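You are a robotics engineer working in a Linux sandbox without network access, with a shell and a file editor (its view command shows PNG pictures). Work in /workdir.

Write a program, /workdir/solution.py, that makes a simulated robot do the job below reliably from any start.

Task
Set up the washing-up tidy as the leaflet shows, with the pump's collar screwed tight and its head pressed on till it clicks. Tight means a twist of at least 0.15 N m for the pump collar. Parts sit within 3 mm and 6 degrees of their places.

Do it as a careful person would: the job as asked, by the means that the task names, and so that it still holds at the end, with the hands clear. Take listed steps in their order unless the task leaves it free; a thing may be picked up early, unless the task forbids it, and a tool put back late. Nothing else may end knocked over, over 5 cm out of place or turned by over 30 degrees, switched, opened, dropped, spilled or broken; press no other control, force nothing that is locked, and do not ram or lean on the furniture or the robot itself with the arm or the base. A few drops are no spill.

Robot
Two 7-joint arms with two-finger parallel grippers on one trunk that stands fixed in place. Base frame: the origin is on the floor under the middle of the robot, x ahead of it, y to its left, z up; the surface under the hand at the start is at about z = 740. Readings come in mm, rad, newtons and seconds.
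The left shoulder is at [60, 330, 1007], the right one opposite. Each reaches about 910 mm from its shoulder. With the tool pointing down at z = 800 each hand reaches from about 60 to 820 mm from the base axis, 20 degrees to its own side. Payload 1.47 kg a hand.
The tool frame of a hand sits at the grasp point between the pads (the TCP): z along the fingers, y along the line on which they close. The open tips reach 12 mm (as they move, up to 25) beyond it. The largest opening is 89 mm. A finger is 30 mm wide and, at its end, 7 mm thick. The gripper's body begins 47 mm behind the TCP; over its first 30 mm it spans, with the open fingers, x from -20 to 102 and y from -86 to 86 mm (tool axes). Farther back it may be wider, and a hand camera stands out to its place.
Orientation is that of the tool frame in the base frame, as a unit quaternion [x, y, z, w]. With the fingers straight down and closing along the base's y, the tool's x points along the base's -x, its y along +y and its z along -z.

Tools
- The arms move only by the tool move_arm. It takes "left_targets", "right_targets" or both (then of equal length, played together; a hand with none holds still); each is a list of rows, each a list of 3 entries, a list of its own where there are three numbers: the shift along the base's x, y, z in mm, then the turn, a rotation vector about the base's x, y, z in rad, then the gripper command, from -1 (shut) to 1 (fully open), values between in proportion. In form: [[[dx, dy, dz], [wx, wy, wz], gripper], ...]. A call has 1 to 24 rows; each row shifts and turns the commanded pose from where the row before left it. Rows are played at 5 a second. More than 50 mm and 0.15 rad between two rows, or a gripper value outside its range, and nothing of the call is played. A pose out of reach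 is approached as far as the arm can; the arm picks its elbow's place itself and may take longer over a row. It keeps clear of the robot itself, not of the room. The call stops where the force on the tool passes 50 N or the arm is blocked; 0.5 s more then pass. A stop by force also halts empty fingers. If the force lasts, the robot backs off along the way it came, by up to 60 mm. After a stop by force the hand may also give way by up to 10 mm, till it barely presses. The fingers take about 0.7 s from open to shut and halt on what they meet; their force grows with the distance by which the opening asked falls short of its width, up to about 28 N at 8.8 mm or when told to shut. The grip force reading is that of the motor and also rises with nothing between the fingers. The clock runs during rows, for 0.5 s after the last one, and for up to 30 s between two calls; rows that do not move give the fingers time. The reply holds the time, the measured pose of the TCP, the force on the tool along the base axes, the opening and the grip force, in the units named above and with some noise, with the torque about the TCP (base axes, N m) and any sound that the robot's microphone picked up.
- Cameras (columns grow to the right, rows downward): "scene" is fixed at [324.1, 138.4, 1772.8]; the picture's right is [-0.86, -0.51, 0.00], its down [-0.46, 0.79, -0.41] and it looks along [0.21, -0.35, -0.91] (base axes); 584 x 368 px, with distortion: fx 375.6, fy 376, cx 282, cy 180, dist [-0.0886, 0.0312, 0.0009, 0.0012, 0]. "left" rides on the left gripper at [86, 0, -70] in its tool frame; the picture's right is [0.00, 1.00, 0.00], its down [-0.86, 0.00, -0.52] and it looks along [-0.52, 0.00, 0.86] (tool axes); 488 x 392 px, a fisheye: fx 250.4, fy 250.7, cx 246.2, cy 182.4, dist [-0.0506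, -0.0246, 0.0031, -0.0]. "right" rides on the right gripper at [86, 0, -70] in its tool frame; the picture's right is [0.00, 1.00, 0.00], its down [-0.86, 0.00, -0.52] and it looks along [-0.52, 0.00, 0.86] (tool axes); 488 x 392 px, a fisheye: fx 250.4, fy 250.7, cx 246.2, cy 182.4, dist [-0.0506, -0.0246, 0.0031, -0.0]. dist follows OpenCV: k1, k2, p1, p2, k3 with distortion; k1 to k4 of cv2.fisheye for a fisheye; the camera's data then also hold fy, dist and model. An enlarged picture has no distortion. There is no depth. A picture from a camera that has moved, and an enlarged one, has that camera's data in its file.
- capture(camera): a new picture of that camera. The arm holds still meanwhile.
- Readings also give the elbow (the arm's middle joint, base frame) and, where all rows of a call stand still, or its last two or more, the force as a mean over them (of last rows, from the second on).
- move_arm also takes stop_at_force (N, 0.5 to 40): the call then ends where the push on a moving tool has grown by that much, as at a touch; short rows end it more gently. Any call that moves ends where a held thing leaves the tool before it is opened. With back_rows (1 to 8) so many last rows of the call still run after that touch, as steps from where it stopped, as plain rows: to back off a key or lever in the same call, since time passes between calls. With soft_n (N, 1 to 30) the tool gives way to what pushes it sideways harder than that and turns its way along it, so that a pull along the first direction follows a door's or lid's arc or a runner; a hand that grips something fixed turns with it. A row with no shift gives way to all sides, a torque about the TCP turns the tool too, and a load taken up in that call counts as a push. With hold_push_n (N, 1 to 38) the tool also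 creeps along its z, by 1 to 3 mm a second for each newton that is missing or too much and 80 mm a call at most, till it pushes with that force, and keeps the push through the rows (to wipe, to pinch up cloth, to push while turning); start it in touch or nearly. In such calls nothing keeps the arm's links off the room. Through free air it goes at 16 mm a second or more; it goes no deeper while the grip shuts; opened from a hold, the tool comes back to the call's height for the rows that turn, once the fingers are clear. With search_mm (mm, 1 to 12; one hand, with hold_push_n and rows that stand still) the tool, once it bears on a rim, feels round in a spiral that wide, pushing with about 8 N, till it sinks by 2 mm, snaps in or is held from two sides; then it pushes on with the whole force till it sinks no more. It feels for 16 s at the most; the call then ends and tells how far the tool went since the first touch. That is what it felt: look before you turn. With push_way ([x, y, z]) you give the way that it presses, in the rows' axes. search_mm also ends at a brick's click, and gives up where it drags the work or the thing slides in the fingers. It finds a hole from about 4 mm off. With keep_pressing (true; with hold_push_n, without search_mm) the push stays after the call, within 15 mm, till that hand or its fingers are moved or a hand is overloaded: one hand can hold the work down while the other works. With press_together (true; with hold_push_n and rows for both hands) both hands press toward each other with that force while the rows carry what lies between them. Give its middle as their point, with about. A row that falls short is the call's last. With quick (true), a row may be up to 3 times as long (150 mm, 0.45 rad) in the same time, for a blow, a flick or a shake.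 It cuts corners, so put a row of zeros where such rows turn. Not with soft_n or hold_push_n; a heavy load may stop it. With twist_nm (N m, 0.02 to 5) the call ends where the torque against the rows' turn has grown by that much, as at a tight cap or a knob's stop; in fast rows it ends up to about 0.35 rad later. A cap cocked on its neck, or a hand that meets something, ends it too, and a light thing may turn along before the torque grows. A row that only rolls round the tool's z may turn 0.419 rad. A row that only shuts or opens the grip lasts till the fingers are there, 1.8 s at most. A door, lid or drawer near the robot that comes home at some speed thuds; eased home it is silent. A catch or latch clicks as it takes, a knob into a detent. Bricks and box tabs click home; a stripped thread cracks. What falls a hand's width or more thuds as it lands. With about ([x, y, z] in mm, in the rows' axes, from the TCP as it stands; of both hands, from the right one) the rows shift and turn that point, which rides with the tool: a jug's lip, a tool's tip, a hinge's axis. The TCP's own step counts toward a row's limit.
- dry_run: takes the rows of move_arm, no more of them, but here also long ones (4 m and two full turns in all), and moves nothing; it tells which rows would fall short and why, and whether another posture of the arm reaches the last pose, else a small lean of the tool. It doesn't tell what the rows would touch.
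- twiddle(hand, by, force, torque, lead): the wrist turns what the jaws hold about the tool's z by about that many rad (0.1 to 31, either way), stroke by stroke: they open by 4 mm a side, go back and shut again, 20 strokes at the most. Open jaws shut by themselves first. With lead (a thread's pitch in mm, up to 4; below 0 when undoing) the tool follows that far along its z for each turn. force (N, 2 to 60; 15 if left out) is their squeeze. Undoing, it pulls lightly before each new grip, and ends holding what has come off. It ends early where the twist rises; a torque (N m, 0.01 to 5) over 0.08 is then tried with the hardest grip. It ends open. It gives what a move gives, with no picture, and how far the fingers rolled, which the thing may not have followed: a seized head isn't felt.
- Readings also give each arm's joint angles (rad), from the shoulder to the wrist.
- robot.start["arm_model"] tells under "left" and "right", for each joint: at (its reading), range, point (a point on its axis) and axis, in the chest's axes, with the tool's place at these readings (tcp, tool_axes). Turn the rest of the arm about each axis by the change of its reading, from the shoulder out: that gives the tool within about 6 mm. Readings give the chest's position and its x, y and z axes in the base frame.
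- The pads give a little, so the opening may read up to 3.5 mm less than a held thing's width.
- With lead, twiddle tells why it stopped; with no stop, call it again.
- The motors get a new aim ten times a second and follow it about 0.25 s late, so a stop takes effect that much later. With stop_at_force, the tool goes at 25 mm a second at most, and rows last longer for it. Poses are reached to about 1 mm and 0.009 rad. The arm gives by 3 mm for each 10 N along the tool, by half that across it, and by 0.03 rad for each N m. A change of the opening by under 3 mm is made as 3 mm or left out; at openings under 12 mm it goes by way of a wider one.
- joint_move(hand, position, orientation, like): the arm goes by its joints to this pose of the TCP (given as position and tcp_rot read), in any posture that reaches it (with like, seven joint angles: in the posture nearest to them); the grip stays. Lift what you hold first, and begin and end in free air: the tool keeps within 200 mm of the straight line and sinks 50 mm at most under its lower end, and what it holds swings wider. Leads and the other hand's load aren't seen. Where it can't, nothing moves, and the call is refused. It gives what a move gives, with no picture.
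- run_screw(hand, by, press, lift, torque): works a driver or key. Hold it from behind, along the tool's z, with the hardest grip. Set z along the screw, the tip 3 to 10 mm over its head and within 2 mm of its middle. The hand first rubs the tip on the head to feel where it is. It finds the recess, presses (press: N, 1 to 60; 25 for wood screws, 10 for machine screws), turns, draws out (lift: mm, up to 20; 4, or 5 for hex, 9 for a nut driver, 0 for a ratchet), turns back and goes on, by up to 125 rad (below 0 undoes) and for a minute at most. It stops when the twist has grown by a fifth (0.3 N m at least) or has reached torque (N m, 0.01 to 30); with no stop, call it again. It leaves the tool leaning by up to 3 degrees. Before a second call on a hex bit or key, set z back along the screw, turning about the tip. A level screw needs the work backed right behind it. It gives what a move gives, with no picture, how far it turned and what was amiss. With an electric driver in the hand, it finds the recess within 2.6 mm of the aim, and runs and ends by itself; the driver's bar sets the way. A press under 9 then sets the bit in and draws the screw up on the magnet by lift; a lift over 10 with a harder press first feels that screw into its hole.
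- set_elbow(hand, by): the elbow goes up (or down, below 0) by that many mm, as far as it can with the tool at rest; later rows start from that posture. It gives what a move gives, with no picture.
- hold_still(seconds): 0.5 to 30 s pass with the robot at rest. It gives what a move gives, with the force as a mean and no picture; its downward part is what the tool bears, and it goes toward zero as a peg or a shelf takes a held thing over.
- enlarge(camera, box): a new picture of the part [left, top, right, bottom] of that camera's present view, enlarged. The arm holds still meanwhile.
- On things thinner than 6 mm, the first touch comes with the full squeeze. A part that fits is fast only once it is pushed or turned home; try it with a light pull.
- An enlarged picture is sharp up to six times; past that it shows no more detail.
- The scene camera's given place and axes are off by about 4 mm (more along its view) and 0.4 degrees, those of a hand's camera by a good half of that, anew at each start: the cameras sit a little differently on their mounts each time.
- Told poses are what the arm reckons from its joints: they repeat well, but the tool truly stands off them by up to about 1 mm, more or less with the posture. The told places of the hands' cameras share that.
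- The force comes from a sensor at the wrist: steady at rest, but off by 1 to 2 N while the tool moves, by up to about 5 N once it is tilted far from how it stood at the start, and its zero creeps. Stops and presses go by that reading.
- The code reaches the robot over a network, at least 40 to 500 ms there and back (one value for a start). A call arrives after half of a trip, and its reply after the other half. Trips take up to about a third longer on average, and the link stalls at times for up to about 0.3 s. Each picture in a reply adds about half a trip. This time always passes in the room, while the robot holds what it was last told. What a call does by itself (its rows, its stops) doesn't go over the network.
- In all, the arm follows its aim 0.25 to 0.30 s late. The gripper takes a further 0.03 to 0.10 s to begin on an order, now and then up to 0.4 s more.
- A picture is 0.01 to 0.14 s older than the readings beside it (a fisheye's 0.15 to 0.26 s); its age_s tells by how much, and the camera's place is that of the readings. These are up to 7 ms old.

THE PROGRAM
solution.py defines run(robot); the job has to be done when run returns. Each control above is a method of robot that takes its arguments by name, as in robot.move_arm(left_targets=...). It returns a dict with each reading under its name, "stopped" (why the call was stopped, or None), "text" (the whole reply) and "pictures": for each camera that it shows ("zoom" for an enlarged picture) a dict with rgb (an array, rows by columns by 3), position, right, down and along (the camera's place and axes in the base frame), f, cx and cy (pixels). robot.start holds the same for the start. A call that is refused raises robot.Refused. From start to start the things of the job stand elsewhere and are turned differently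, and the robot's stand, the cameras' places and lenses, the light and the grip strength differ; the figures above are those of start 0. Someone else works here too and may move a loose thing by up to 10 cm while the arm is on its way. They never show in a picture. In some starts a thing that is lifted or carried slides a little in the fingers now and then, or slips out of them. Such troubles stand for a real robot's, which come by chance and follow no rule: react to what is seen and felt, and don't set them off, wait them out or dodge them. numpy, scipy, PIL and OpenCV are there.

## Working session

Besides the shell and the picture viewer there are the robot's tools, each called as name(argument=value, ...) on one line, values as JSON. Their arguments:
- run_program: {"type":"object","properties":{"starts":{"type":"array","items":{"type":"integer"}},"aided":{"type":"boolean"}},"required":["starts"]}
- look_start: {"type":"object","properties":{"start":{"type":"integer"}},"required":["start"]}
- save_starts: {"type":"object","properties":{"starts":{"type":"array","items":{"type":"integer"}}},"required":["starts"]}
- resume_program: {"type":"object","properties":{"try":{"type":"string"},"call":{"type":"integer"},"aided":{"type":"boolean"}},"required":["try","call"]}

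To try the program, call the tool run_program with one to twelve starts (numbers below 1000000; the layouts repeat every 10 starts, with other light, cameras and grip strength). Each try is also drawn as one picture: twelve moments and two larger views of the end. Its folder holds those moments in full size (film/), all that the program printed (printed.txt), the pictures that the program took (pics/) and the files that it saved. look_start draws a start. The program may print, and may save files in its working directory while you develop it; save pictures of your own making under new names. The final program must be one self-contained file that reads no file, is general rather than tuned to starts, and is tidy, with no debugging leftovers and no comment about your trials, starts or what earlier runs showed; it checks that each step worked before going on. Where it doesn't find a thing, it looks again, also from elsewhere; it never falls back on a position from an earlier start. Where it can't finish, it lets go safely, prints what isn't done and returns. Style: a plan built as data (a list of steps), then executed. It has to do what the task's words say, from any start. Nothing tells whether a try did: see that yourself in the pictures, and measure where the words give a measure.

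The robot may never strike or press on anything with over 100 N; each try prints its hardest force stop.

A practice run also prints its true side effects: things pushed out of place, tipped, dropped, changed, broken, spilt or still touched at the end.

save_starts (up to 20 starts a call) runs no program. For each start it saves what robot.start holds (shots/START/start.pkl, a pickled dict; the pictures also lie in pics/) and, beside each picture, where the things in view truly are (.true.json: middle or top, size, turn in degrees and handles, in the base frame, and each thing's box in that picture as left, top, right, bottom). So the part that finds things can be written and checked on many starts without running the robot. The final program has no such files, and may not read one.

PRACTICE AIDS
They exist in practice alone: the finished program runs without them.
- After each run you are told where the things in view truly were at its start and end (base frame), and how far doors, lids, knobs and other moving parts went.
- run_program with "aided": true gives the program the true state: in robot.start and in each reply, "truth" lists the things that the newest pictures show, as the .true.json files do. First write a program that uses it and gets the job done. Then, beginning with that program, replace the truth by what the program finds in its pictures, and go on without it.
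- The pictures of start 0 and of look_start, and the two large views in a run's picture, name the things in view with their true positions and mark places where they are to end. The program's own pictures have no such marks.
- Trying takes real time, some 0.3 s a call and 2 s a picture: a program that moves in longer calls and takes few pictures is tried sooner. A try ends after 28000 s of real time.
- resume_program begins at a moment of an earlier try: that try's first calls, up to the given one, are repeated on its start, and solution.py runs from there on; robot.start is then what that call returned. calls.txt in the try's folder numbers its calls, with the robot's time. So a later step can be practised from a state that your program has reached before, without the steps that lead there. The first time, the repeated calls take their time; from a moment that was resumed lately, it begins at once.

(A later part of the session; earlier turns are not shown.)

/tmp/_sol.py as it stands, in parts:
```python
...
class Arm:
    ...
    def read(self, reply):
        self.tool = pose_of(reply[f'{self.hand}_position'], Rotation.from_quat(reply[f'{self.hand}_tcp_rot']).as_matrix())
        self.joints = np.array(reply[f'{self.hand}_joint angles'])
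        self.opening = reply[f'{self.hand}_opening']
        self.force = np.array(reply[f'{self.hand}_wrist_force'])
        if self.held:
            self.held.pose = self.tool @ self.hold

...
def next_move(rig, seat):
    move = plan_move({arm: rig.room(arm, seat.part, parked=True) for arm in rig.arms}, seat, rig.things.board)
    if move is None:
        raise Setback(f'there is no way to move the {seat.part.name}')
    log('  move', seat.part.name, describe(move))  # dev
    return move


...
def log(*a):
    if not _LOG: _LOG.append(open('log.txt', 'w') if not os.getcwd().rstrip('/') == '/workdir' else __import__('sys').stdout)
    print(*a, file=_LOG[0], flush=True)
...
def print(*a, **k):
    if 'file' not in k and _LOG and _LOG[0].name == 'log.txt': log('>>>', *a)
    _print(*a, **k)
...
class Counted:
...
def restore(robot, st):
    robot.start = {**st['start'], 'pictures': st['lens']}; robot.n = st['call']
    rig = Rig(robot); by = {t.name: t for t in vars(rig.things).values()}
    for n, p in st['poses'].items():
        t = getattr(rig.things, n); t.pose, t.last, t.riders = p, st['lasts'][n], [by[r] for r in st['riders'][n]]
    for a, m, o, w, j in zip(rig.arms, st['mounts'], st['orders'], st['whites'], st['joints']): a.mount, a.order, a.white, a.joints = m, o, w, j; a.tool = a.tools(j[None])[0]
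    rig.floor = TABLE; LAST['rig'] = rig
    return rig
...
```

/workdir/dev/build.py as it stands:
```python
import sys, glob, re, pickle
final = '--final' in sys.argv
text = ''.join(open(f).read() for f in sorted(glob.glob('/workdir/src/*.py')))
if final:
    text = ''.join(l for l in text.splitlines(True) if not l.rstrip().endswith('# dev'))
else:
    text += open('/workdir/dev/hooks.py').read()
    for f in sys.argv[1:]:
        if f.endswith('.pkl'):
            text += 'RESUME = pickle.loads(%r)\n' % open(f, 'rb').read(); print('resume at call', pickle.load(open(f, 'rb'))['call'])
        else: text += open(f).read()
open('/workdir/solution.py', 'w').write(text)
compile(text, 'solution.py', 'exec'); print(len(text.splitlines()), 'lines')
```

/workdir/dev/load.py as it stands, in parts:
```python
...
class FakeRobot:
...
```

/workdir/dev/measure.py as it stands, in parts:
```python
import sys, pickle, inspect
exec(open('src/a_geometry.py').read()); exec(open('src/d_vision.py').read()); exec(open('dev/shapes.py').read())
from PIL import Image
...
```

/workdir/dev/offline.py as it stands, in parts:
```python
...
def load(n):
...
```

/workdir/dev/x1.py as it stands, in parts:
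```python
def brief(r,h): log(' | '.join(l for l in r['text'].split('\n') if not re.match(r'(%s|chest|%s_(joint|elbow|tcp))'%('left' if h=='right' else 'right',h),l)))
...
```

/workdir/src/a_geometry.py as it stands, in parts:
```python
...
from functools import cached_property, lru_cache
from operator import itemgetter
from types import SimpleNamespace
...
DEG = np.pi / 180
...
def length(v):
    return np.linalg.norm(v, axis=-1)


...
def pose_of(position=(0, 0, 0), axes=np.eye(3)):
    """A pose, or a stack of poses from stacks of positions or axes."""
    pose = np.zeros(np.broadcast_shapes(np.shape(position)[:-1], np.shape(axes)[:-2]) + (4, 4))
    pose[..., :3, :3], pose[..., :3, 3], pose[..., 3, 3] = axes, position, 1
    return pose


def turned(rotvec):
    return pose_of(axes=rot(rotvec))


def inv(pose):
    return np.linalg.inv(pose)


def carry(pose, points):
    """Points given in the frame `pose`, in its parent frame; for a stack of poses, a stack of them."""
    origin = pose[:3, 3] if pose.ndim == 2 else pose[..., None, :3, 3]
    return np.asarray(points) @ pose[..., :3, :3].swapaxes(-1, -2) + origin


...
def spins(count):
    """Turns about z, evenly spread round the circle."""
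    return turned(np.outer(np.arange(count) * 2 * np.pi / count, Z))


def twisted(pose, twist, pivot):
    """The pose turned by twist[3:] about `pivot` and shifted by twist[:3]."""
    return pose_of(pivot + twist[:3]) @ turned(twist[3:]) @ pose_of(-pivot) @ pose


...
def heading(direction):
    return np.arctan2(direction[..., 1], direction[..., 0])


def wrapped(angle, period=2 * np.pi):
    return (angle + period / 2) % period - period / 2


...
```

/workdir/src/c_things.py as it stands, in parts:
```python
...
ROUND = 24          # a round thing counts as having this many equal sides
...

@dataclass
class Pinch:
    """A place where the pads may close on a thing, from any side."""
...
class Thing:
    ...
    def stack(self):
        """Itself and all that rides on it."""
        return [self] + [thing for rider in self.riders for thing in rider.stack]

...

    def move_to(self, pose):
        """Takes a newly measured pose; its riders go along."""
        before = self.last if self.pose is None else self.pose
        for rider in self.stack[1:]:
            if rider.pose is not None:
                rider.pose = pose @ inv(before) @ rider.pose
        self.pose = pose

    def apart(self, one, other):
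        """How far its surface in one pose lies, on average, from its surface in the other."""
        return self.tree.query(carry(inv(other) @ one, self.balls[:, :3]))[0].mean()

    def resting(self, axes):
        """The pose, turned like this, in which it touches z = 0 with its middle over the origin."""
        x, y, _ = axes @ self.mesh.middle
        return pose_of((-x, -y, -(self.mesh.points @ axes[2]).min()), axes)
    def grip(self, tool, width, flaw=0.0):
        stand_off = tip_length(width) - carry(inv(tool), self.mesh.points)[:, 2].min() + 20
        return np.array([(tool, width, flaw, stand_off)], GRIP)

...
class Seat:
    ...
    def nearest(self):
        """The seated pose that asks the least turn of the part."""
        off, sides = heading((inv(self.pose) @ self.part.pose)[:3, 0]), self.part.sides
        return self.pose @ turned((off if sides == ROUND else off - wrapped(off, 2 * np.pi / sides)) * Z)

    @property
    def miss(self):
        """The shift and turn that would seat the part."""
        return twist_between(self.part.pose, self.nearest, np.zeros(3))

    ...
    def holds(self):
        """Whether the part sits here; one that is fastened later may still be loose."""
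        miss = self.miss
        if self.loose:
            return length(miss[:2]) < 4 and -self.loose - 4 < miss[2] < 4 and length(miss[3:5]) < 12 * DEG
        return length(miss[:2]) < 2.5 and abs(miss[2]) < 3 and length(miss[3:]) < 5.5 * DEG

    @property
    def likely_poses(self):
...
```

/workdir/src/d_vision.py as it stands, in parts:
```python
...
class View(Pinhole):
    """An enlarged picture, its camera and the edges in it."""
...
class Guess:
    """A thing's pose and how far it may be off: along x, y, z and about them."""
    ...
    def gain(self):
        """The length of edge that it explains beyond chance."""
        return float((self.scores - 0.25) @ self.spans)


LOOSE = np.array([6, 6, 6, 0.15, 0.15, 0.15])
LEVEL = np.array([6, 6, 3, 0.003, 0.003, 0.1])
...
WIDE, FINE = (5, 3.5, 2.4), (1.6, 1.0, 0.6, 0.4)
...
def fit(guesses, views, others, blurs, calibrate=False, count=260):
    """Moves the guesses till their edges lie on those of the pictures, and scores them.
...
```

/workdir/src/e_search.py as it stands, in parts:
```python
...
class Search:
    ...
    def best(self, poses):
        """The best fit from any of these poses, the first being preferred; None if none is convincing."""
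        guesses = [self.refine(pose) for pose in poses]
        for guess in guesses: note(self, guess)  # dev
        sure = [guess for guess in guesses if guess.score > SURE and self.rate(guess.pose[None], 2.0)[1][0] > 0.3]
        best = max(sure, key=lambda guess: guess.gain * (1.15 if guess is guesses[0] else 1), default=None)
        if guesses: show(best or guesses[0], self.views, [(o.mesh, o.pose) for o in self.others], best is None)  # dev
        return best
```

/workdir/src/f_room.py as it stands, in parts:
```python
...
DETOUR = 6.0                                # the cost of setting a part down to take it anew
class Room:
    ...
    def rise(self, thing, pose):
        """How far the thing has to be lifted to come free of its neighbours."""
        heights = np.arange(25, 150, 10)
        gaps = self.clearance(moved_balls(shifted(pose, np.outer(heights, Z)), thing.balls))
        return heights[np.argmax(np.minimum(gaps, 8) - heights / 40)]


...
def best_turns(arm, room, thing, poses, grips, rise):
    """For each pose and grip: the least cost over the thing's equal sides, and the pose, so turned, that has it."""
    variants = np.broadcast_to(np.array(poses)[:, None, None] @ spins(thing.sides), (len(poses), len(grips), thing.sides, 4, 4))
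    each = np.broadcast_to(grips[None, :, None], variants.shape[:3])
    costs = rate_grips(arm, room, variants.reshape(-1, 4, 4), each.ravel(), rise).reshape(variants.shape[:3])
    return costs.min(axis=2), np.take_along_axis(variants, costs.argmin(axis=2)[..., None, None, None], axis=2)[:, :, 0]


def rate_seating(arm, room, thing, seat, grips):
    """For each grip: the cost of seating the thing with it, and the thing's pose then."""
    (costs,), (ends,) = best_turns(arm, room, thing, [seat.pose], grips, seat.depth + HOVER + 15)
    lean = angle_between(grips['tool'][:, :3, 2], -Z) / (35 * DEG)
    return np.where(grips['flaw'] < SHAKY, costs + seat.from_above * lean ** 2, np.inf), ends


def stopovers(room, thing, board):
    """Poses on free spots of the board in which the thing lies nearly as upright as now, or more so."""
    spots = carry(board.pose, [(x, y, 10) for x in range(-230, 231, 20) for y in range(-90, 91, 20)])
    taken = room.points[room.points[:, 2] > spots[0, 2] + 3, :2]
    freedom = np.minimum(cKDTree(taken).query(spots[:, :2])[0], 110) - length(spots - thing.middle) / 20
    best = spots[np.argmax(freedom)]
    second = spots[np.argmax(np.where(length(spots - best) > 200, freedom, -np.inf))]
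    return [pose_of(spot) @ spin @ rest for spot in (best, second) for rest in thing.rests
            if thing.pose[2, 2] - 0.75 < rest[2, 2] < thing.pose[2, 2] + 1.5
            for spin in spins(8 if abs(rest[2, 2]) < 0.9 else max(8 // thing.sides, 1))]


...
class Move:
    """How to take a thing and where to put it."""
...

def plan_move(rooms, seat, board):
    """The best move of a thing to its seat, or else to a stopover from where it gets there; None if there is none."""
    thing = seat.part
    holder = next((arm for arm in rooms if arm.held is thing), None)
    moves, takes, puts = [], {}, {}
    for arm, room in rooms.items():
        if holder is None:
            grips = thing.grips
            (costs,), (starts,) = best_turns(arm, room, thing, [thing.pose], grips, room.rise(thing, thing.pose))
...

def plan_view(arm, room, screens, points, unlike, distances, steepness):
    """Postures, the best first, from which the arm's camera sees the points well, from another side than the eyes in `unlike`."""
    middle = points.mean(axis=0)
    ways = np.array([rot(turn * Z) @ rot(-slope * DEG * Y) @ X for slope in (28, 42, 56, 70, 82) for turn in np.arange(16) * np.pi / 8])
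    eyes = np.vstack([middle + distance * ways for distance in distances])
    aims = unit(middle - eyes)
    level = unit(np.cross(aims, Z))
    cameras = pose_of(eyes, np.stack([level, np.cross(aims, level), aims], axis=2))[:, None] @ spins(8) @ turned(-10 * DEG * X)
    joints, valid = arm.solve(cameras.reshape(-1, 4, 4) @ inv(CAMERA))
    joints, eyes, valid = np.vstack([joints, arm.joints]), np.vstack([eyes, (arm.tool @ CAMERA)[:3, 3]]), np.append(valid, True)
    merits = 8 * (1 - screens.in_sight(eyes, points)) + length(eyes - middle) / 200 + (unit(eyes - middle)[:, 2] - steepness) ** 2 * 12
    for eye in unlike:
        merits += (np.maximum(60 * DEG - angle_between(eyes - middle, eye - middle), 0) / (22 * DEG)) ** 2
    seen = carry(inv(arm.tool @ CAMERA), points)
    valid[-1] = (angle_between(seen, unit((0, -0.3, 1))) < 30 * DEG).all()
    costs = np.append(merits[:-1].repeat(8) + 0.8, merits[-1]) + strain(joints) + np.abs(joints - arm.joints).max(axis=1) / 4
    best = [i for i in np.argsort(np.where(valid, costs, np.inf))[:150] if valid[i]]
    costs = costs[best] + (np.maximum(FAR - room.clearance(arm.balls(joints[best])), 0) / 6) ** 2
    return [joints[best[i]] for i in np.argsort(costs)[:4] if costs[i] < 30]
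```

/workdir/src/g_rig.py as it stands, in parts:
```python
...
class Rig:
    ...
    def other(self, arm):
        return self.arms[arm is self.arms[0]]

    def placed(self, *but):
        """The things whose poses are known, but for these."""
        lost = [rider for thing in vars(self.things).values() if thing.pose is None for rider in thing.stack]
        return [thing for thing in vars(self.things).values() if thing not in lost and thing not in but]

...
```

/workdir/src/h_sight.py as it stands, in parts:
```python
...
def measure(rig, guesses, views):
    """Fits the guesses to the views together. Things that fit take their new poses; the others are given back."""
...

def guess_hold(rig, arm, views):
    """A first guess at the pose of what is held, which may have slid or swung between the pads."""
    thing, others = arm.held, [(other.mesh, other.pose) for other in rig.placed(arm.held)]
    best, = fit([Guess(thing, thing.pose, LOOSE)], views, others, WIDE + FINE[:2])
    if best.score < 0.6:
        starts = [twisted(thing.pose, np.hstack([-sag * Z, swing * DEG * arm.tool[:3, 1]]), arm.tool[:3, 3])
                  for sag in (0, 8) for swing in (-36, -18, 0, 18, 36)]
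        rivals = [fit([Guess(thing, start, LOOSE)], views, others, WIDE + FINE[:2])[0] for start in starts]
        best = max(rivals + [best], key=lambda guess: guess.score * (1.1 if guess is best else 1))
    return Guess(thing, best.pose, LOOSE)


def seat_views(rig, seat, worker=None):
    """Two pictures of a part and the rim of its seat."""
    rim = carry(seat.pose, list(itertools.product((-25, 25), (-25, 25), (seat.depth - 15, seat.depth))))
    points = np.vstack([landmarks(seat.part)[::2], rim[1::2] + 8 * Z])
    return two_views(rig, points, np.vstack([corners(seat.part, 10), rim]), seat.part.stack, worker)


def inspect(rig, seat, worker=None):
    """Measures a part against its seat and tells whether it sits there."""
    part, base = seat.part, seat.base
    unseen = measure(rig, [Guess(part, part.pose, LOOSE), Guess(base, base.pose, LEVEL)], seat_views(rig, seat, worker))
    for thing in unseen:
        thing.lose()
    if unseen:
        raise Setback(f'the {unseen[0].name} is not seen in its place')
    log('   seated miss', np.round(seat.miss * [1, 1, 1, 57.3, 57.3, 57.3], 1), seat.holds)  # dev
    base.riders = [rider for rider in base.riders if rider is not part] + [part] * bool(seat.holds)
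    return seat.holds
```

View /workdir/runs/016_start1/film.png

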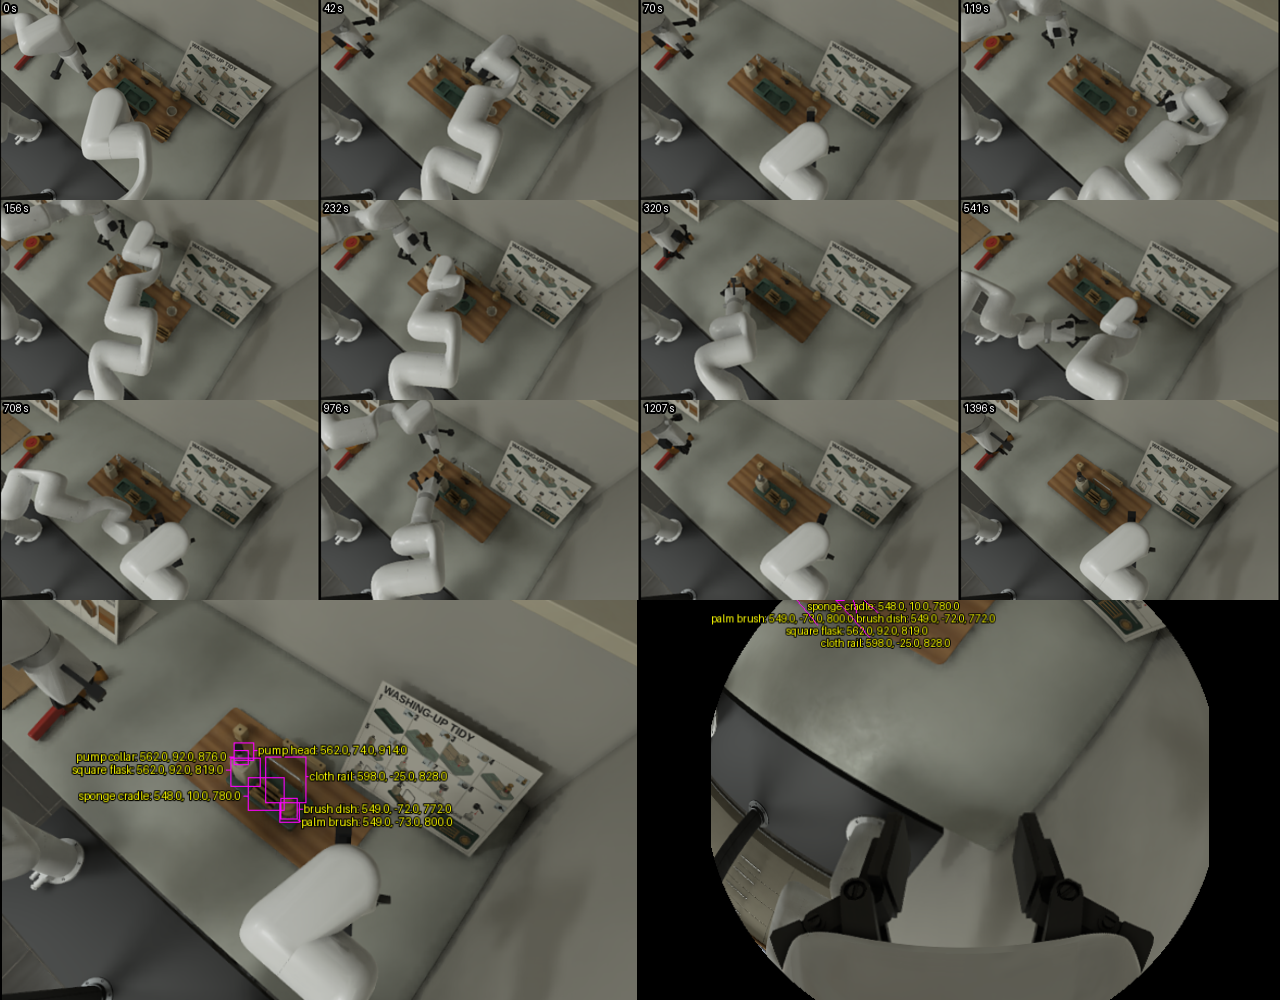

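```bash
cd /workdir && python3 - <<'E'
p='src/c_things.py'; s=open(p).read()
old=s[s.index("    def move_to(self, pose):"):s.index("    def apart(self")]
new='''    def move_to(self, pose):
        """Takes a newly measured pose; its riders go along."""
        before = self.last if self.pose is None else self.pose
        self.pose = pose if before is None else self.turned_like(pose, before)
        for rider in self.stack[1:]:
            if rider.pose is not None:
                rider.pose = self.pose @ inv(before) @ rider.pose

    def turned_like(self, pose, model):
        """Of the poses in which it looks the same as in `pose`, the one nearest to `model`."""
        (xx, xy), (yx, yy) = (inv(pose) @ model)[:2, :2]
        off = np.arctan2(yx - xy, xx + yy)
        return pose @ turned((off if self.sides == ROUND else off - wrapped(off, 2 * np.pi / self.sides)) * Z)

'''
s=s.replace(old,new)
s=s.replace("""        off, sides = heading((inv(self.pose) @ self.part.pose)[:3, 0]), self.part.sides
        return self.pose @ turned((off if sides == ROUND else off - wrapped(off, 2 * np.pi / sides)) * Z)
""","""        return self.part.turned_like(self.pose, self.part.pose)
""")
s=s.replace("""        miss = self.miss
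        if self.loose:
            return length(miss[:2]) < 4 and -self.loose - 4 < miss[2] < 4 and length(miss[3:5]) < 12 * DEG
        return length(miss[:2]) < 2.5 and abs(miss[2]) < 3 and length(miss[3:]) < 5.5 * DEG
""","""        miss = self.miss
        if self.loose:
            return length(miss[:2]) < 4 and -self.loose - 4 < miss[2] < 4 and length(miss[3:5]) < 12 * DEG
        aside = max(length(miss[:2]), length((self.part.middle - carry(self.nearest, self.part.mesh.middle))[:2]))
        return aside < 2.6 and abs(miss[2]) < 3 and length(miss[3:]) < 5.5 * DEG
""")
open(p,'w').write(s)

p='src/e_search.py'; s=open(p).read()
s=s.replace('''"""The best fit from any of these poses, the first being preferred; None if none is convincing."""''','''"""The best fit from any of these poses, an upright one being preferred; None if none is convincing."""''')
s=s.replace("guess.gain * (1.15 if guess is guesses[0] else 1)","guess.gain * (1 + 0.15 * guess.pose[2, 2])")
open(p,'w').write(s)
p='src/d_vision.py'; s=open(p).read()
s=s.replace("(self.scores - 0.25) @ self.spans","(self.scores - 0.22) @ self.spans")
open(p,'w').write(s)

p='src/h_sight.py'; s=open(p).read()
old=s[s.index("def guess_hold("):s.index("def seat_views(")]
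new='''def first_guess(rig, thing, views, twists, pivot):
    """A guess at the pose of a thing that may have been shifted and turned about the pivot by one of these twists."""
    others = [(other.mesh, other.pose) for other in rig.placed(thing)]
    tries = [fit([Guess(thing, twisted(thing.pose, twist, pivot), LOOSE)], views, others, WIDE + FINE[:2])[0]
             for twist in [np.zeros(6)] + twists]
    return Guess(thing, max(tries, key=lambda guess: guess.score * (1.06 if guess is tries[0] else 1)).pose, LOOSE)


def guess_hold(rig, arm, views):
    """A guess at the pose of what is held, which may have slid or swung between the pads."""
    twists = [np.hstack([-sag * Z, swing * DEG * arm.tool[:3, 1]]) for sag in (0, 8) for swing in (-36, -18, -7, 7, 18, 36)]
    return first_guess(rig, arm.held, views, twists, arm.tool[:3, 3])


def guess_lean(rig, thing, views):
    """A guess at the pose of a thing that was stood up and may have tipped."""
    return first_guess(rig, thing, views, [np.hstack([np.zeros(3), 5 * DEG * axis]) for axis in (X, Y, -X, -Y)], thing.pose[:3, 3])


'''
s=s.replace(old,new)
s=s.replace("""    unseen = measure(rig, [Guess(part, part.pose, LOOSE), Guess(base, base.pose, LEVEL)], seat_views(rig, seat, worker))
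""","""    views = seat_views(rig, seat, worker)
    unseen = measure(rig, [guess_lean(rig, part, views), Guess(base, base.pose, LEVEL)], views)
""")
open(p,'w').write(s)

p='src/f_room.py'; s=open(p).read()
old=s[s.index("def plan_move("):s.index("def plan_view(")]
new='''def ways_to_take(rooms, thing):
    """For each arm that can take the thing, or holds it: its grips, their costs and the poses that suit them, the best first."""
    holder = next((arm for arm in rooms if arm.held is thing), None)
    if holder:
        yield holder, thing.grip(inv(holder.hold), holder.grip['width'], holder.grip['flaw']), np.zeros(1), thing.pose[None]
        return
    for arm, room in rooms.items():
        (costs,), (starts,) = best_turns(arm, room, thing, [thing.pose], thing.grips, room.rise(thing, thing.pose))
        costs = costs + thing.grips['flaw']
        best = np.argsort(costs)[:np.isfinite(costs).sum()]
        if len(best):
            yield arm, thing.grips[best], costs[best], starts[best]


def onward_costs(rooms, seat, places):
    """For each place, the cost of bringing the part from there to its seat; a guess where that takes a further stopover."""
    thing, onward = seat.part, 30 + 10 * (1 - places[:, 2, 2])
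    for arm, room in rooms.items():
        costs = rate_seating(arm, room, thing, seat, thing.grips)[0] + thing.grips['flaw']
        best = np.argsort(costs)[:16]
        onward = np.minimum(onward, (best_turns(arm, room, thing, places, thing.grips[best], 25)[0] + costs[best]).min(axis=1))
    return onward


def plan_move(rooms, seat, board):
    """The best move of a part to its seat, or else to a stopover from where it gets there; None if there is none."""
    thing, takes = seat.part, list(ways_to_take(rooms, seat.part))
    best = Move(np.inf, *[None] * 5)
    for arm, grips, costs, starts in takes:
        for first in range(0, len(grips), 30):
            if costs[first] < best.cost:
                more, ends = rate_seating(arm, rooms[arm], thing, seat, grips[first:first + 30])
                moves = [Move(costs[first + i] + more[i], arm, grips[first + i], starts[first + i], ends[i], True) for i in range(len(more))]
                best = min([best] + moves, key=attrgetter('cost'))
    if takes and best.cost > DETOUR + 4:
        places = stopovers(next(iter(rooms.values())), thing, board)
        onward = onward_costs(rooms, seat, places)
        for k, (arm, grips, costs, starts) in itertools.product(np.argsort(onward), takes):
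            if DETOUR + costs[0] + onward[k] < best.cost:
                (more,), (ends,) = best_turns(arm, rooms[arm], thing, [places[k]], grips[:16], 25)
                moves = [Move(DETOUR + costs[i] + more[i] + onward[k], arm, grips[i], starts[i], ends[i], False) for i in range(len(more))]
                best = min([best] + moves, key=attrgetter('cost'))
    return best if best.arm else None


'''
s=s.replace(old,new)
old=s[s.index("    return [pose_of(spot) @ spin @ rest for spot in (best, second)"):s.index("@dataclass\nclass Move")]
new='''    rests = [rest for rest in thing.rests if thing.pose[2, 2] - 0.75 < rest[2, 2] < thing.pose[2, 2] + 1.5] or thing.rests
    return np.array([pose_of(spot) @ spin @ rest for spot in (best, second) for rest in rests
                     for spin in spins(8 if abs(rest[2, 2]) < 0.9 else max(8 // thing.sides, 1))])


'''
s=s.replace(old,new)
open(p,'w').write(s)
p='src/a_geometry.py'; s=open(p).read()
s=s.replace("from operator import itemgetter","from operator import attrgetter, itemgetter")
open(p,'w').write(s)
E
cat > dev/t_plan.py <<'E'
exec(open('/workdir/dev/load.py').read())
def from_fit(run, k):
    st=pickle.load(open(f'/workdir/runs/{run}/state1.pkl','rb')); rig=restore(Counted(FakeRobot(0)),st)
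    d=pickle.load(open(f'/workdir/runs/{run}/fits/{k:03d}.pkl','rb'))
    for n,p in d['poses'].items(): getattr(rig.things,n).pose=p
    thing=next(t for t in vars(rig.things).values() if t.name==d['name'])
    arms={a.hand:a for a in rig.arms}
    for h,a in arms.items(): a.mount=d['mounts'][h]; a.white=d['whites'][h]
    views=[View({**r['pic'],'rgb':cv2.imdecode(r['png'],1)},arms[r['hand']],r['balls'].astype(float)) for r in d['views']]
    return rig,thing,d['pose'],views
if __name__=='__main__' and 't_plan' in sys.argv[0]:
    for k in map(int,sys.argv[2:]):
        rig,thing,pose,views=from_fit(sys.argv[1],k); thing.pose=pose
        t0=time.time(); next_move(rig,next(s for s in vars(rig.seats).values() if s.part is thing)); print(k,len(thing.grips),time.time()-t0)
E
export OMP_NUM_THREADS=1 OPENBLAS_NUM_THREADS=1; python3 dev/t_plan.py 016_start1 20 22 25 27 30 67 9
```

```text
  move brush dish right cost 22.9 w 54 flaw 0.0 final False | tilt 30 az 91 cam -89 -> tilt 60 az 45 cam 45 at [487. 231. 776.] up [0.7 0.7 0. ]
20 86 13.267680406570435
  move brush dish left cost 9.3 w 54 flaw 0.5 final True | tilt 75 az -134 cam -134 -> tilt 15 az -120 cam 60 at [548. -71. 759.] up [0. 0. 1.]
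22 86 3.6459906101226807
  move brush dish right cost 9.2 w 54 flaw 0.5 final True | tilt 75 az 134 cam 134 -> tilt 15 az -120 cam 60 at [548. -71. 759.] up [0. 0. 1.]
25 86 7.268709421157837
  move brush dish right cost 9.6 w 54 flaw 0.5 final True | tilt 75 az 135 cam 135 -> tilt 15 az -120 cam 60 at [548. -71. 759.] up [0. 0. 1.]
27 86 7.154266595840454
  move brush dish right cost 10.9 w 54 flaw 0.5 final True | tilt 75 az -45 cam -45 -> tilt 15 az -120 cam 60 at [548. -71. 759.] up [0. 0. 1.]
30 86 18.804596185684204
  move pump head left cost 18.1 w 7 flaw 6.0 final False | tilt 33 az 26 cam -85 -> tilt 33 az -152 cam 98 at [517. 258. 749.] up [0. 0. 1.]
67 704 7.807220458984375
  move sponge cradle right cost 0.1 w 52 flaw 0.0 final True | tilt 0 az -43 cam -83 -> tilt 0 az 0 cam 90 at [548.  10. 758.] up [0. 0. 1.]
9 64 1.4467003345489502
```

```bash
cd /workdir && python3 dev/build.py && ls runs/016_start1 && cat runs/016_start1/printed.txt | head
```

```text
1991 lines
calls.txt
film
film.png
fits
log.txt
pics
printed.txt
solution.py
state0.pkl
state1.pkl
state10.pkl
state11.pkl
state2.pkl
state3.pkl
state4.pkl
state5.pkl
state6.pkl
state7.pkl
state8.pkl
state9.pkl
set the brush dish into the round pocket: the brush dish does not get to its place
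The washing-up tidy is set up.
```

run_program(starts=[0,2,3,4])

```text
start 0: the program ran to its end; ended at 645 s after 315 calls; force stops 0; side effects: none; picture: runs/017_start0/film.png
truly, at the start (base frame, mm): sponge cradle middle [460.0, -304.0, 771.0], turned 124.0 degrees; brush dish middle [616.0, -305.0, 763.0], turned -90.0 degrees; palm brush middle [766.0, -261.0, 773.0], turned -93.0 degrees; square flask middle [546.0, 151.0, 810.0], turned -166.0 degrees; pump barrel middle [651.0, 95.0, 823.0], turned -90.0 degrees; cloth rail middle [704.0, -100.0, 823.0], turned -90.0 degrees; pump collar middle [803.0, -93.0, 749.0], turned -58.0 degrees; pump head middle [748.0, 75.0, 751.0], turned -24.0 degrees; tidy tray middle [561.0, -90.0, 762.0], turned -90.0 degrees; tidy parts board middle [586.0, -90.0, 767.0], turned -90.0 degrees
truly, at the end (base frame, mm): sponge cradle middle [548.0, -90.0, 780.0], turned -90.0 degrees; brush dish middle [549.0, -172.0, 772.0], turned 89.0 degrees; palm brush middle [549.0, -172.0, 800.0], turned -33.0 degrees; square flask middle [561.0, -8.0, 819.0], turned 91.0 degrees; pump barrel middle [561.0, -7.0, 843.0], turned -91.0 degrees; cloth rail middle [704.0, -100.0, 823.0], turned -90.0 degrees; pump collar middle [803.0, -93.0, 749.0], turned -58.0 degrees; pump head middle [748.0, 75.0, 751.0], turned -24.0 degrees
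screw the collar on tight: there is no way to move the pump collar
screw the collar on tight: there is no way to move the pump collar
screw the collar on tight: there is no way to move the pump collar
screw the collar on tight: there is no way to move the pump collar
screw the collar on tight: there is no way to move the pump collar
screw the collar on tight: there is no way to move the pump collar
Not done: screw the collar on tight; press the pump head on till it clicks; point the spout at the cradle; stand the cloth rail in its holes; check that all still sits; draw the hands back

start 2: the program ran to its end; ended at 569 s after 284 calls; force stops 0; side effects: none; picture: runs/017_start2/film.png
truly, at the start (base frame, mm): sponge cradle middle [466.0, -341.0, 771.0], turned -111.0 degrees; brush dish middle [601.0, -260.0, 763.0], turned 168.0 degrees; palm brush middle [768.0, -261.0, 779.0], turned -13.0 degrees; square flask middle [561.0, 264.0, 766.0], turned -159.0 degrees; pump barrel middle [651.0, 95.0, 823.0], turned -90.0 degrees; cloth rail middle [704.0, -100.0, 823.0], turned -90.0 degrees; pump collar middle [688.0, -201.0, 759.0], turned 108.0 degrees; pump head middle [666.0, -62.0, 761.0], turned -90.0 degrees; tidy tray middle [561.0, -90.0, 762.0], turned -90.0 degrees; tidy parts board middle [586.0, -90.0, 767.0], turned -90.0 degrees
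truly, at the end (base frame, mm): sponge cradle middle [471.0, -340.0, 771.0], turned -110.0 degrees; brush dish middle [601.0, -260.0, 763.0], turned 168.0 degrees; palm brush middle [768.0, -261.0, 779.0], turned -13.0 degrees; square flask middle [561.0, 264.0, 766.0], turned -159.0 degrees; pump barrel middle [651.0, 95.0, 823.0], turned -90.0 degrees; cloth rail middle [704.0, -100.0, 823.0], turned -90.0 degrees; pump collar middle [688.0, -201.0, 759.0], turned 108.0 degrees; pump head middle [666.0, -62.0, 761.0], turned -90.0 degrees
set the sponge cradle into the middle pocket: the sponge cradle is not seen in the fingers
set the sponge cradle into the middle pocket: the sponge cradle is not seen in the fingers
set the sponge cradle into the middle pocket: the sponge cradle is not seen in the fingers
set the sponge cradle into the middle pocket: the sponge cradle is not seen in the fingers
set the sponge cradle into the middle pocket: the sponge cradle is not seen in the fingers
set the sponge cradle into the middle pocket: the sponge cradle is not seen in the fingers
Not done: set the sponge cradle into the middle pocket; set the brush dish into the round pocket; stand the brush in its dish; stand the flask in the square pocket; hang the pump barrel in the flask; screw the collar on tight; press the pump head on till it clicks; point the spout at the cradle; stand the cloth rail in its holes; check that all still sits; draw the hands back

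start 3: the program ran to its end; ended at 689 s after 333 calls; force stops 0; side effects: none; picture: runs/017_start3/film.png
truly, at the start (base frame, mm): sponge cradle middle [427.0, -84.0, 766.0], turned -132.0 degrees; brush dish middle [643.0, -241.0, 763.0], turned 75.0 degrees; palm brush middle [716.0, -176.0, 786.0], turned -117.0 degrees; square flask middle [541.0, 160.0, 810.0], turned -84.0 degrees; pump barrel middle [651.0, 145.0, 823.0], turned -90.0 degrees; cloth rail middle [704.0, -50.0, 823.0], turned -90.0 degrees; pump collar middle [709.0, 119.0, 759.0], turned 129.0 degrees; pump head middle [793.0, 23.0, 751.0], turned -173.0 degrees; tidy tray middle [561.0, -40.0, 762.0], turned -90.0 degrees; tidy parts board middle [586.0, -40.0, 767.0], turned -90.0 degrees
truly, at the end (base frame, mm): sponge cradle middle [548.0, -40.0, 780.0], turned 90.0 degrees; brush dish middle [549.0, -122.0, 772.0], turned -65.0 degrees; palm brush middle [552.0, -123.0, 800.0], turned -132.0 degrees; square flask middle [561.0, 42.0, 819.0], turned 2.0 degrees; pump barrel middle [561.0, 42.0, 843.0], turned 106.0 degrees; cloth rail middle [704.0, -50.0, 823.0], turned -90.0 degrees; pump collar middle [561.0, 42.0, 876.0], turned -50.0 degrees; pump head middle [624.0, 75.0, 771.0], turned 127.0 degrees
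press the pump head on till it clicks: the pump head slipped out of the fingers
press the pump head on till it clicks: there is no way to move the pump head
press the pump head on till it clicks: there is no way to move the pump head
press the pump head on till it clicks: there is no way to move the pump head
press the pump head on till it clicks: there is no way to move the pump head
press the pump head on till it clicks: there is no way to move the pump head
Not done: press the pump head on till it clicks; point the spout at the cradle; stand the cloth rail in its holes; check that all still sits; draw the hands back

start 4: the program ran to its end; ended at 256 s after 128 calls; force stops 0; side effects: none; picture: runs/017_start4/film.png
truly, at the start (base frame, mm): sponge cradle middle [538.0, -250.0, 771.0], turned -18.0 degrees; brush dish middle [773.0, 35.0, 753.0], turned 82.0 degrees; palm brush middle [645.0, -180.0, 786.0], turned -32.0 degrees; square flask middle [575.0, 270.0, 810.0], turned -65.0 degrees; pump barrel middle [651.0, 195.0, 823.0], turned -90.0 degrees; cloth rail middle [704.0, 0.0, 823.0], turned -90.0 degrees; pump collar middle [736.0, 138.0, 754.0], turned -104.0 degrees; pump head middle [657.0, 104.0, 761.0], turned -4.0 degrees; tidy tray middle [561.0, 10.0, 762.0], turned -90.0 degrees; tidy parts board middle [586.0, 10.0, 767.0], turned -90.0 degrees
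truly, at the end (base frame, mm): sponge cradle middle [548.0, 11.0, 780.0], turned -90.0 degrees; brush dish middle [773.0, 35.0, 753.0], turned 82.0 degrees; palm brush middle [645.0, -180.0, 786.0], turned -32.0 degrees; square flask middle [575.0, 270.0, 810.0], turned -65.0 degrees; pump barrel middle [651.0, 195.0, 823.0], turned -90.0 degrees; cloth rail middle [704.0, 0.0, 823.0], turned -90.0 degrees; pump collar middle [736.0, 138.0, 754.0], turned -104.0 degrees; pump head middle [657.0, 104.0, 761.0], turned -4.0 degrees
set the brush dish into the round pocket: there is no way to move the brush dish
set the brush dish into the round pocket: there is no way to move the brush dish
set the brush dish into the round pocket: there is no way to move the brush dish
set the brush dish into the round pocket: there is no way to move the brush dish
set the brush dish into the round pocket: there is no way to move the brush dish
set the brush dish into the round pocket: there is no way to move the brush dish
Not done: set the brush dish into the round pocket; stand the brush in its dish; stand the flask in the square pocket; hang the pump barrel in the flask; screw the collar on tight; press the pump head on till it clicks; point the spout at the cradle; stand the cloth rail in its holes; check that all still sits; draw the hands back
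```

```bash
cd /workdir; cat > dev/brief.sh <<'E'
#!/bin/bash
# brief.sh run : the notable lines of a run's log
grep -E "BAD|>>>|^   !|  move |changed|refused|posture|searched|False|STEP|END|seek" runs/$1/log.txt | sed -E 's/np.float64//g; s/: the force on the tool changed by.*//; s/ cpu [0-9]+//' | cut -c1-${2:-210}
E
chmod +x dev/brief.sh; for r in 0 2 3 4; do echo "=== $r"; dev/brief.sh 017_start$r | grep -v -E "^  seek" | uniq; done
```

```text
=== 0
STEP 0 find the tray and the parts call 0 t None
STEP 1 set the sponge cradle into the middle pocket call 89 t 166.0
  move sponge cradle right cost 0.1 w 52 flaw 0.0 final True | tilt 0 az 41 cam 124 -> tilt 0 az 0 cam 90 at [548. -89. 759.] up [0. 0. 1.]
  move sponge cradle right cost 0.2 w 52 flaw 0.0 final True | tilt 0 az 62 cam 124 -> tilt 0 az -162 cam -90 at [548. -89. 759.] up [0. 0. 1.]
STEP 2 set the brush dish into the round pocket call 119 t 219.0
  move brush dish right cost 1.5 w 54 flaw 0.5 final True | tilt 0 az -64 cam 136 -> tilt 0 az 0 cam 120 at [ 549. -172.  759.] up [0. 0. 1.]
  move brush dish right cost 1.2 w 54 flaw 0.5 final True | tilt 0 az -22 cam 136 -> tilt 2 az -43 cam -45 at [ 549. -172.  759.] up [0. 0. 1.]
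STEP 3 stand the brush in its dish call 150 t 286.3
  move palm brush right cost 10.5 w 34 flaw 1.0 final True | tilt 25 az -20 cam 2 -> tilt 90 az 105 cam 105 at [ 549. -171.  762.] up [0. 0. 1.]
  move palm brush right cost 11.3 w 34 flaw 1.0 final False | tilt 24 az -20 cam 2 -> tilt 12 az -90 cam -91 at [ 675. -263.  771.] up [-0. -1.  0.]
  move palm brush right cost 5.6 w 34 flaw 1.0 final True | tilt 30 az 90 cam -90 -> tilt 60 az 135 cam 135 at [ 549. -171.  762.] up [0. 0. 1.]
   changed [-6.39  2.46  0.3  -0.    0.   -0.  ]
  move palm brush right cost 5.5 w 34 flaw 1.0 final True | tilt 30 az 90 cam -90 -> tilt 60 az 135 cam 135 at [ 549. -171.  762.] up [0. 0. 1.]
  move palm brush right cost 2.9 w 34 flaw 1.0 final True | tilt 30 az 90 cam -90 -> tilt 58 az 135 cam 133 at [ 549. -171.  762.] up [0. 0. 1.]
   seated miss [-2.4  0.7  0.7 -0.5 -0.9  0. ] False
  move palm brush right cost 1.0 w 34 flaw 1.0 final True | tilt 1 az 153 cam 135 -> tilt 0 az 0 cam 90 at [ 545. -170.  766.] up [0. 0. 1.]
  move palm brush right cost 0.0 w 34 flaw 1.0 final True | tilt 0 az -86 cam 136 -> tilt 2 az -164 cam 45 at [ 545. -170.  766.] up [0. 0. 1.]
STEP 4 stand the flask in the square pocket call 250 t 517.3
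  move flask left cost 0.0 w 52 flaw 0.0 final True | tilt 0 az 68 cam 14 -> tilt 0 az 0 cam 90 at [562.  -7. 759.] up [0. 0. 1.]
  move flask left cost 0.0 w 52 flaw 0.0 final True | tilt 0 az 52 cam 14 -> tilt 0 az 107 cam -90 at [562.  -7. 759.] up [0. 0. 1.]
STEP 5 hang the pump barrel in the flask call 280 t 573.0
  move pump barrel left cost 0.3 w 15 flaw 0.0 final True | tilt 1 az 84 cam -29 -> tilt 0 az 0 cam 60 at [561.  -7. 776.] up [0. 0. 1.]
  move pump barrel left cost 0.4 w 15 flaw 0.0 final True | tilt 0 az 75 cam -29 -> tilt 0 az 105 cam -30 at [561.  -7. 776.] up [0. 0. 1.]
STEP 6 screw the collar on tight call 313 t 637.0
>>> screw the collar on tight: there is no way to move the pump collar
>>> Not done: screw the collar on tight; press the pump head on till it clicks; point the spout at the cradle; stand the cloth rail in its holes; check that all still sits; draw the hands back
END call 315 t 644.7
=== 2
STEP 0 find the tray and the parts call 0 t None
STEP 1 set the sponge cradle into the middle pocket call 90 t 171.7
  move sponge cradle right cost 0.1 w 52 flaw 0.0 final True | tilt 0 az -37 cam 69 -> tilt 0 az 0 cam -90 at [549. -91. 754.] up [0. 0. 1.]
   [15] BAD sponge cradle mid [ 467.4 -340.   800. ] tilt 2.3 yaw -110.5 score 0.36 [0.46 0.3 ] share [0.79 0.98] moved 4.0 
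>>> set the sponge cradle into the middle pocket: the sponge cradle is not seen in the fingers
  move sponge cradle right cost 0.1 w 52 flaw 0.0 final True | tilt 0 az -20 cam 69 -> tilt 0 az 0 cam -90 at [549. -91. 754.] up [0. 0. 1.]
   [18] BAD sponge cradle mid [ 466.5 -339.7  799. ] tilt 2.0 yaw -110.2 score 0.38 [0.47 0.32] share [0.79 0.98] moved 7.1 
>>> set the sponge cradle into the middle pocket: the sponge cradle is not seen in the fingers
  move sponge cradle right cost 0.1 w 52 flaw 0.0 final True | tilt 0 az -25 cam 69 -> tilt 0 az 0 cam -90 at [549. -91. 754.] up [0. 0. 1.]
   [21] BAD sponge cradle mid [ 467.4 -339.7  799.6] tilt 1.4 yaw -110.4 score 0.38 [0.44 0.34] share [0.81 0.97] moved 3.6 
>>> set the sponge cradle into the middle pocket: the sponge cradle is not seen in the fingers
  move sponge cradle right cost 0.1 w 52 flaw 0.0 final True | tilt 0 az -21 cam 69 -> tilt 0 az 0 cam -90 at [549. -91. 754.] up [0. 0. 1.]
   [24] BAD sponge cradle mid [ 468.5 -338.9  799.4] tilt 1.0 yaw -109.4 score 0.39 [0.46 0.34] share [0.79 0.97] moved 4.4 
>>> set the sponge cradle into the middle pocket: the sponge cradle is not seen in the fingers
  move sponge cradle right cost 0.1 w 52 flaw 0.0 final True | tilt 0 az -27 cam 70 -> tilt 0 az 0 cam -90 at [549. -91. 754.] up [0. 0. 1.]
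   [27] BAD sponge cradle mid [ 469.2 -339.2  798.5] tilt 0.6 yaw -109.4 score 0.39 [0.49 0.33] share [0.77 0.99] moved 5.6 
>>> set the sponge cradle into the middle pocket: the sponge cradle is not seen in the fingers
  move sponge cradle right cost 0.1 w 52 flaw 0.0 final True | tilt 0 az -20 cam 70 -> tilt 0 az 0 cam -90 at [549. -91. 754.] up [0. 0. 1.]
   [30] BAD sponge cradle mid [ 470.8 -339.8  798.2] tilt 0.5 yaw -109.1 score 0.40 [0.48 0.35] share [0.79 0.98] moved 6.4 
>>> set the sponge cradle into the middle pocket: the sponge cradle is not seen in the fingers
>>> Not done: set the sponge cradle into the middle pocket; set the brush dish into the round pocket; stand the brush in its dish; stand the flask in the square pocket; hang the pump barrel in the flask; screw 
END call 284 t 568.4
=== 3
STEP 0 find the tray and the parts call 0 t None
STEP 1 set the sponge cradle into the middle pocket call 90 t 156.9
  move sponge cradle left cost 0.2 w 52 flaw 0.0 final True | tilt 8 az 53 cam 48 -> tilt 0 az 0 cam 90 at [549. -41. 756.] up [0. 0. 1.]
  move sponge cradle left cost 0.3 w 52 flaw 0.0 final True | tilt 9 az 53 cam 48 -> tilt 1 az -81 cam -90 at [549. -41. 756.] up [0. 0. 1.]
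STEP 2 set the brush dish into the round pocket call 120 t 210.7
  move brush dish right cost 1.5 w 54 flaw 0.5 final True | tilt 0 az -34 cam -54 -> tilt 0 az 0 cam -90 at [ 548. -122.  757.] up [0. 0. 1.]
  move brush dish right cost 0.6 w 54 flaw 0.5 final True | tilt 1 az 26 cam -54 -> tilt 1 az -170 cam 165 at [ 548. -122.  757.] up [0. 0. 1.]
STEP 3 stand the brush in its dish call 152 t 276.4
  move palm brush right cost 0.9 w 42 flaw 0.0 final True | tilt 0 az -176 cam -15 -> tilt 0 az 0 cam -15 at [ 550. -124.  759.] up [0. 0. 1.]
  move palm brush right cost 0.7 w 42 flaw 0.0 final True | tilt 0 az 146 cam -15 -> tilt 0 az 60 cam -30 at [ 550. -124.  759.] up [0. 0. 1.]
   ! call 178 t 342 move_arm 6 stopped in row 8 (right hand)
STEP 4 stand the flask in the square pocket call 183 t 347.8
  move flask left cost 0.0 w 52 flaw 0.0 final True | tilt 0 az 38 cam -84 -> tilt 0 az 0 cam 0 at [561.  41. 756.] up [0. 0. 1.]
  move flask left cost 0.0 w 52 flaw 0.0 final True | tilt 0 az -159 cam -84 -> tilt 0 az -168 cam 0 at [561.  41. 756.] up [0. 0. 1.]
STEP 5 hang the pump barrel in the flask call 215 t 404.0
  move pump barrel left cost 0.3 w 15 flaw 0.0 final True | tilt 0 az -106 cam 90 -> tilt 0 az 0 cam 90 at [561.  41. 773.] up [0. 0. 1.]
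  move pump barrel left cost 0.4 w 15 flaw 0.0 final True | tilt 0 az -45 cam 90 -> tilt 0 az -171 cam -75 at [561.  41. 773.] up [0. 0. 1.]
STEP 6 screw the collar on tight call 249 t 466.7
  move pump collar left cost 1.0 w 36 flaw 0.7 final True | tilt 0 az 50 cam -135 -> tilt 0 az 0 cam -45 at [562.  40. 867.] up [0. 0. 1.]
  move pump collar left cost 0.5 w 36 flaw 0.7 final True | tilt 0 az -177 cam -135 -> tilt 2 az -32 cam -120 at [562.  40. 867.] up [0. 0. 1.]
   ! call 279 t 515 move_arm 6 stopped in row 16 (left hand)
   ! call 297 t 609 twiddle  the twist at the wrist rose to the torque asked for   fingers rolled: 15.691 strokes: 8
STEP 7 press the pump head on till it clicks call 302 t 613.8
  move pump head left cost 15.5 w 7 flaw 6.0 final False | tilt 21 az -37 cam -169 -> tilt 21 az 136 cam 4 at [478. 189. 747.] up [0. 0. 1.]
  move pump head left cost 6.9 w 7 flaw 6.0 final False | tilt 21 az -37 cam -169 -> tilt 21 az 177 cam 46 at [483. 177. 747.] up [0. 0. 1.]
   ! call 318 t 662 joint_move  stopped (left hand): the held thing left the tool; the commanded pose is now the measured one HEARD  thud
>>> press the pump head on till it clicks: the pump head slipped out of the fingers
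>>> press the pump head on till it clicks: there is no way to move the pump head
>>> Not done: press the pump head on till it clicks; point the spout at the cradle; stand the cloth rail in its holes; check that all still sits; draw the hands back
END call 333 t 689.3
=== 4
STEP 0 find the tray and the parts call 0 t None
STEP 1 set the sponge cradle into the middle pocket call 92 t 181.8
  move sponge cradle right cost 0.1 w 52 flaw 0.0 final True | tilt 0 az -68 cam -18 -> tilt 0 az 0 cam 90 at [548.   9. 759.] up [0. 0. 1.]
  move sponge cradle right cost 0.8 w 52 flaw 0.0 final True | tilt 0 az -27 cam -18 -> tilt 0 az -77 cam -90 at [548.   9. 759.] up [0. 0. 1.]
STEP 2 set the brush dish into the round pocket call 125 t 246.8
>>> set the brush dish into the round pocket: there is no way to move the brush dish
>>> Not done: set the brush dish into the round pocket; stand the brush in its dish; stand the flask in the square pocket; hang the pump barrel in the flask; screw the collar on tight; press the pump head on ti
END call 128 t 255.9
```

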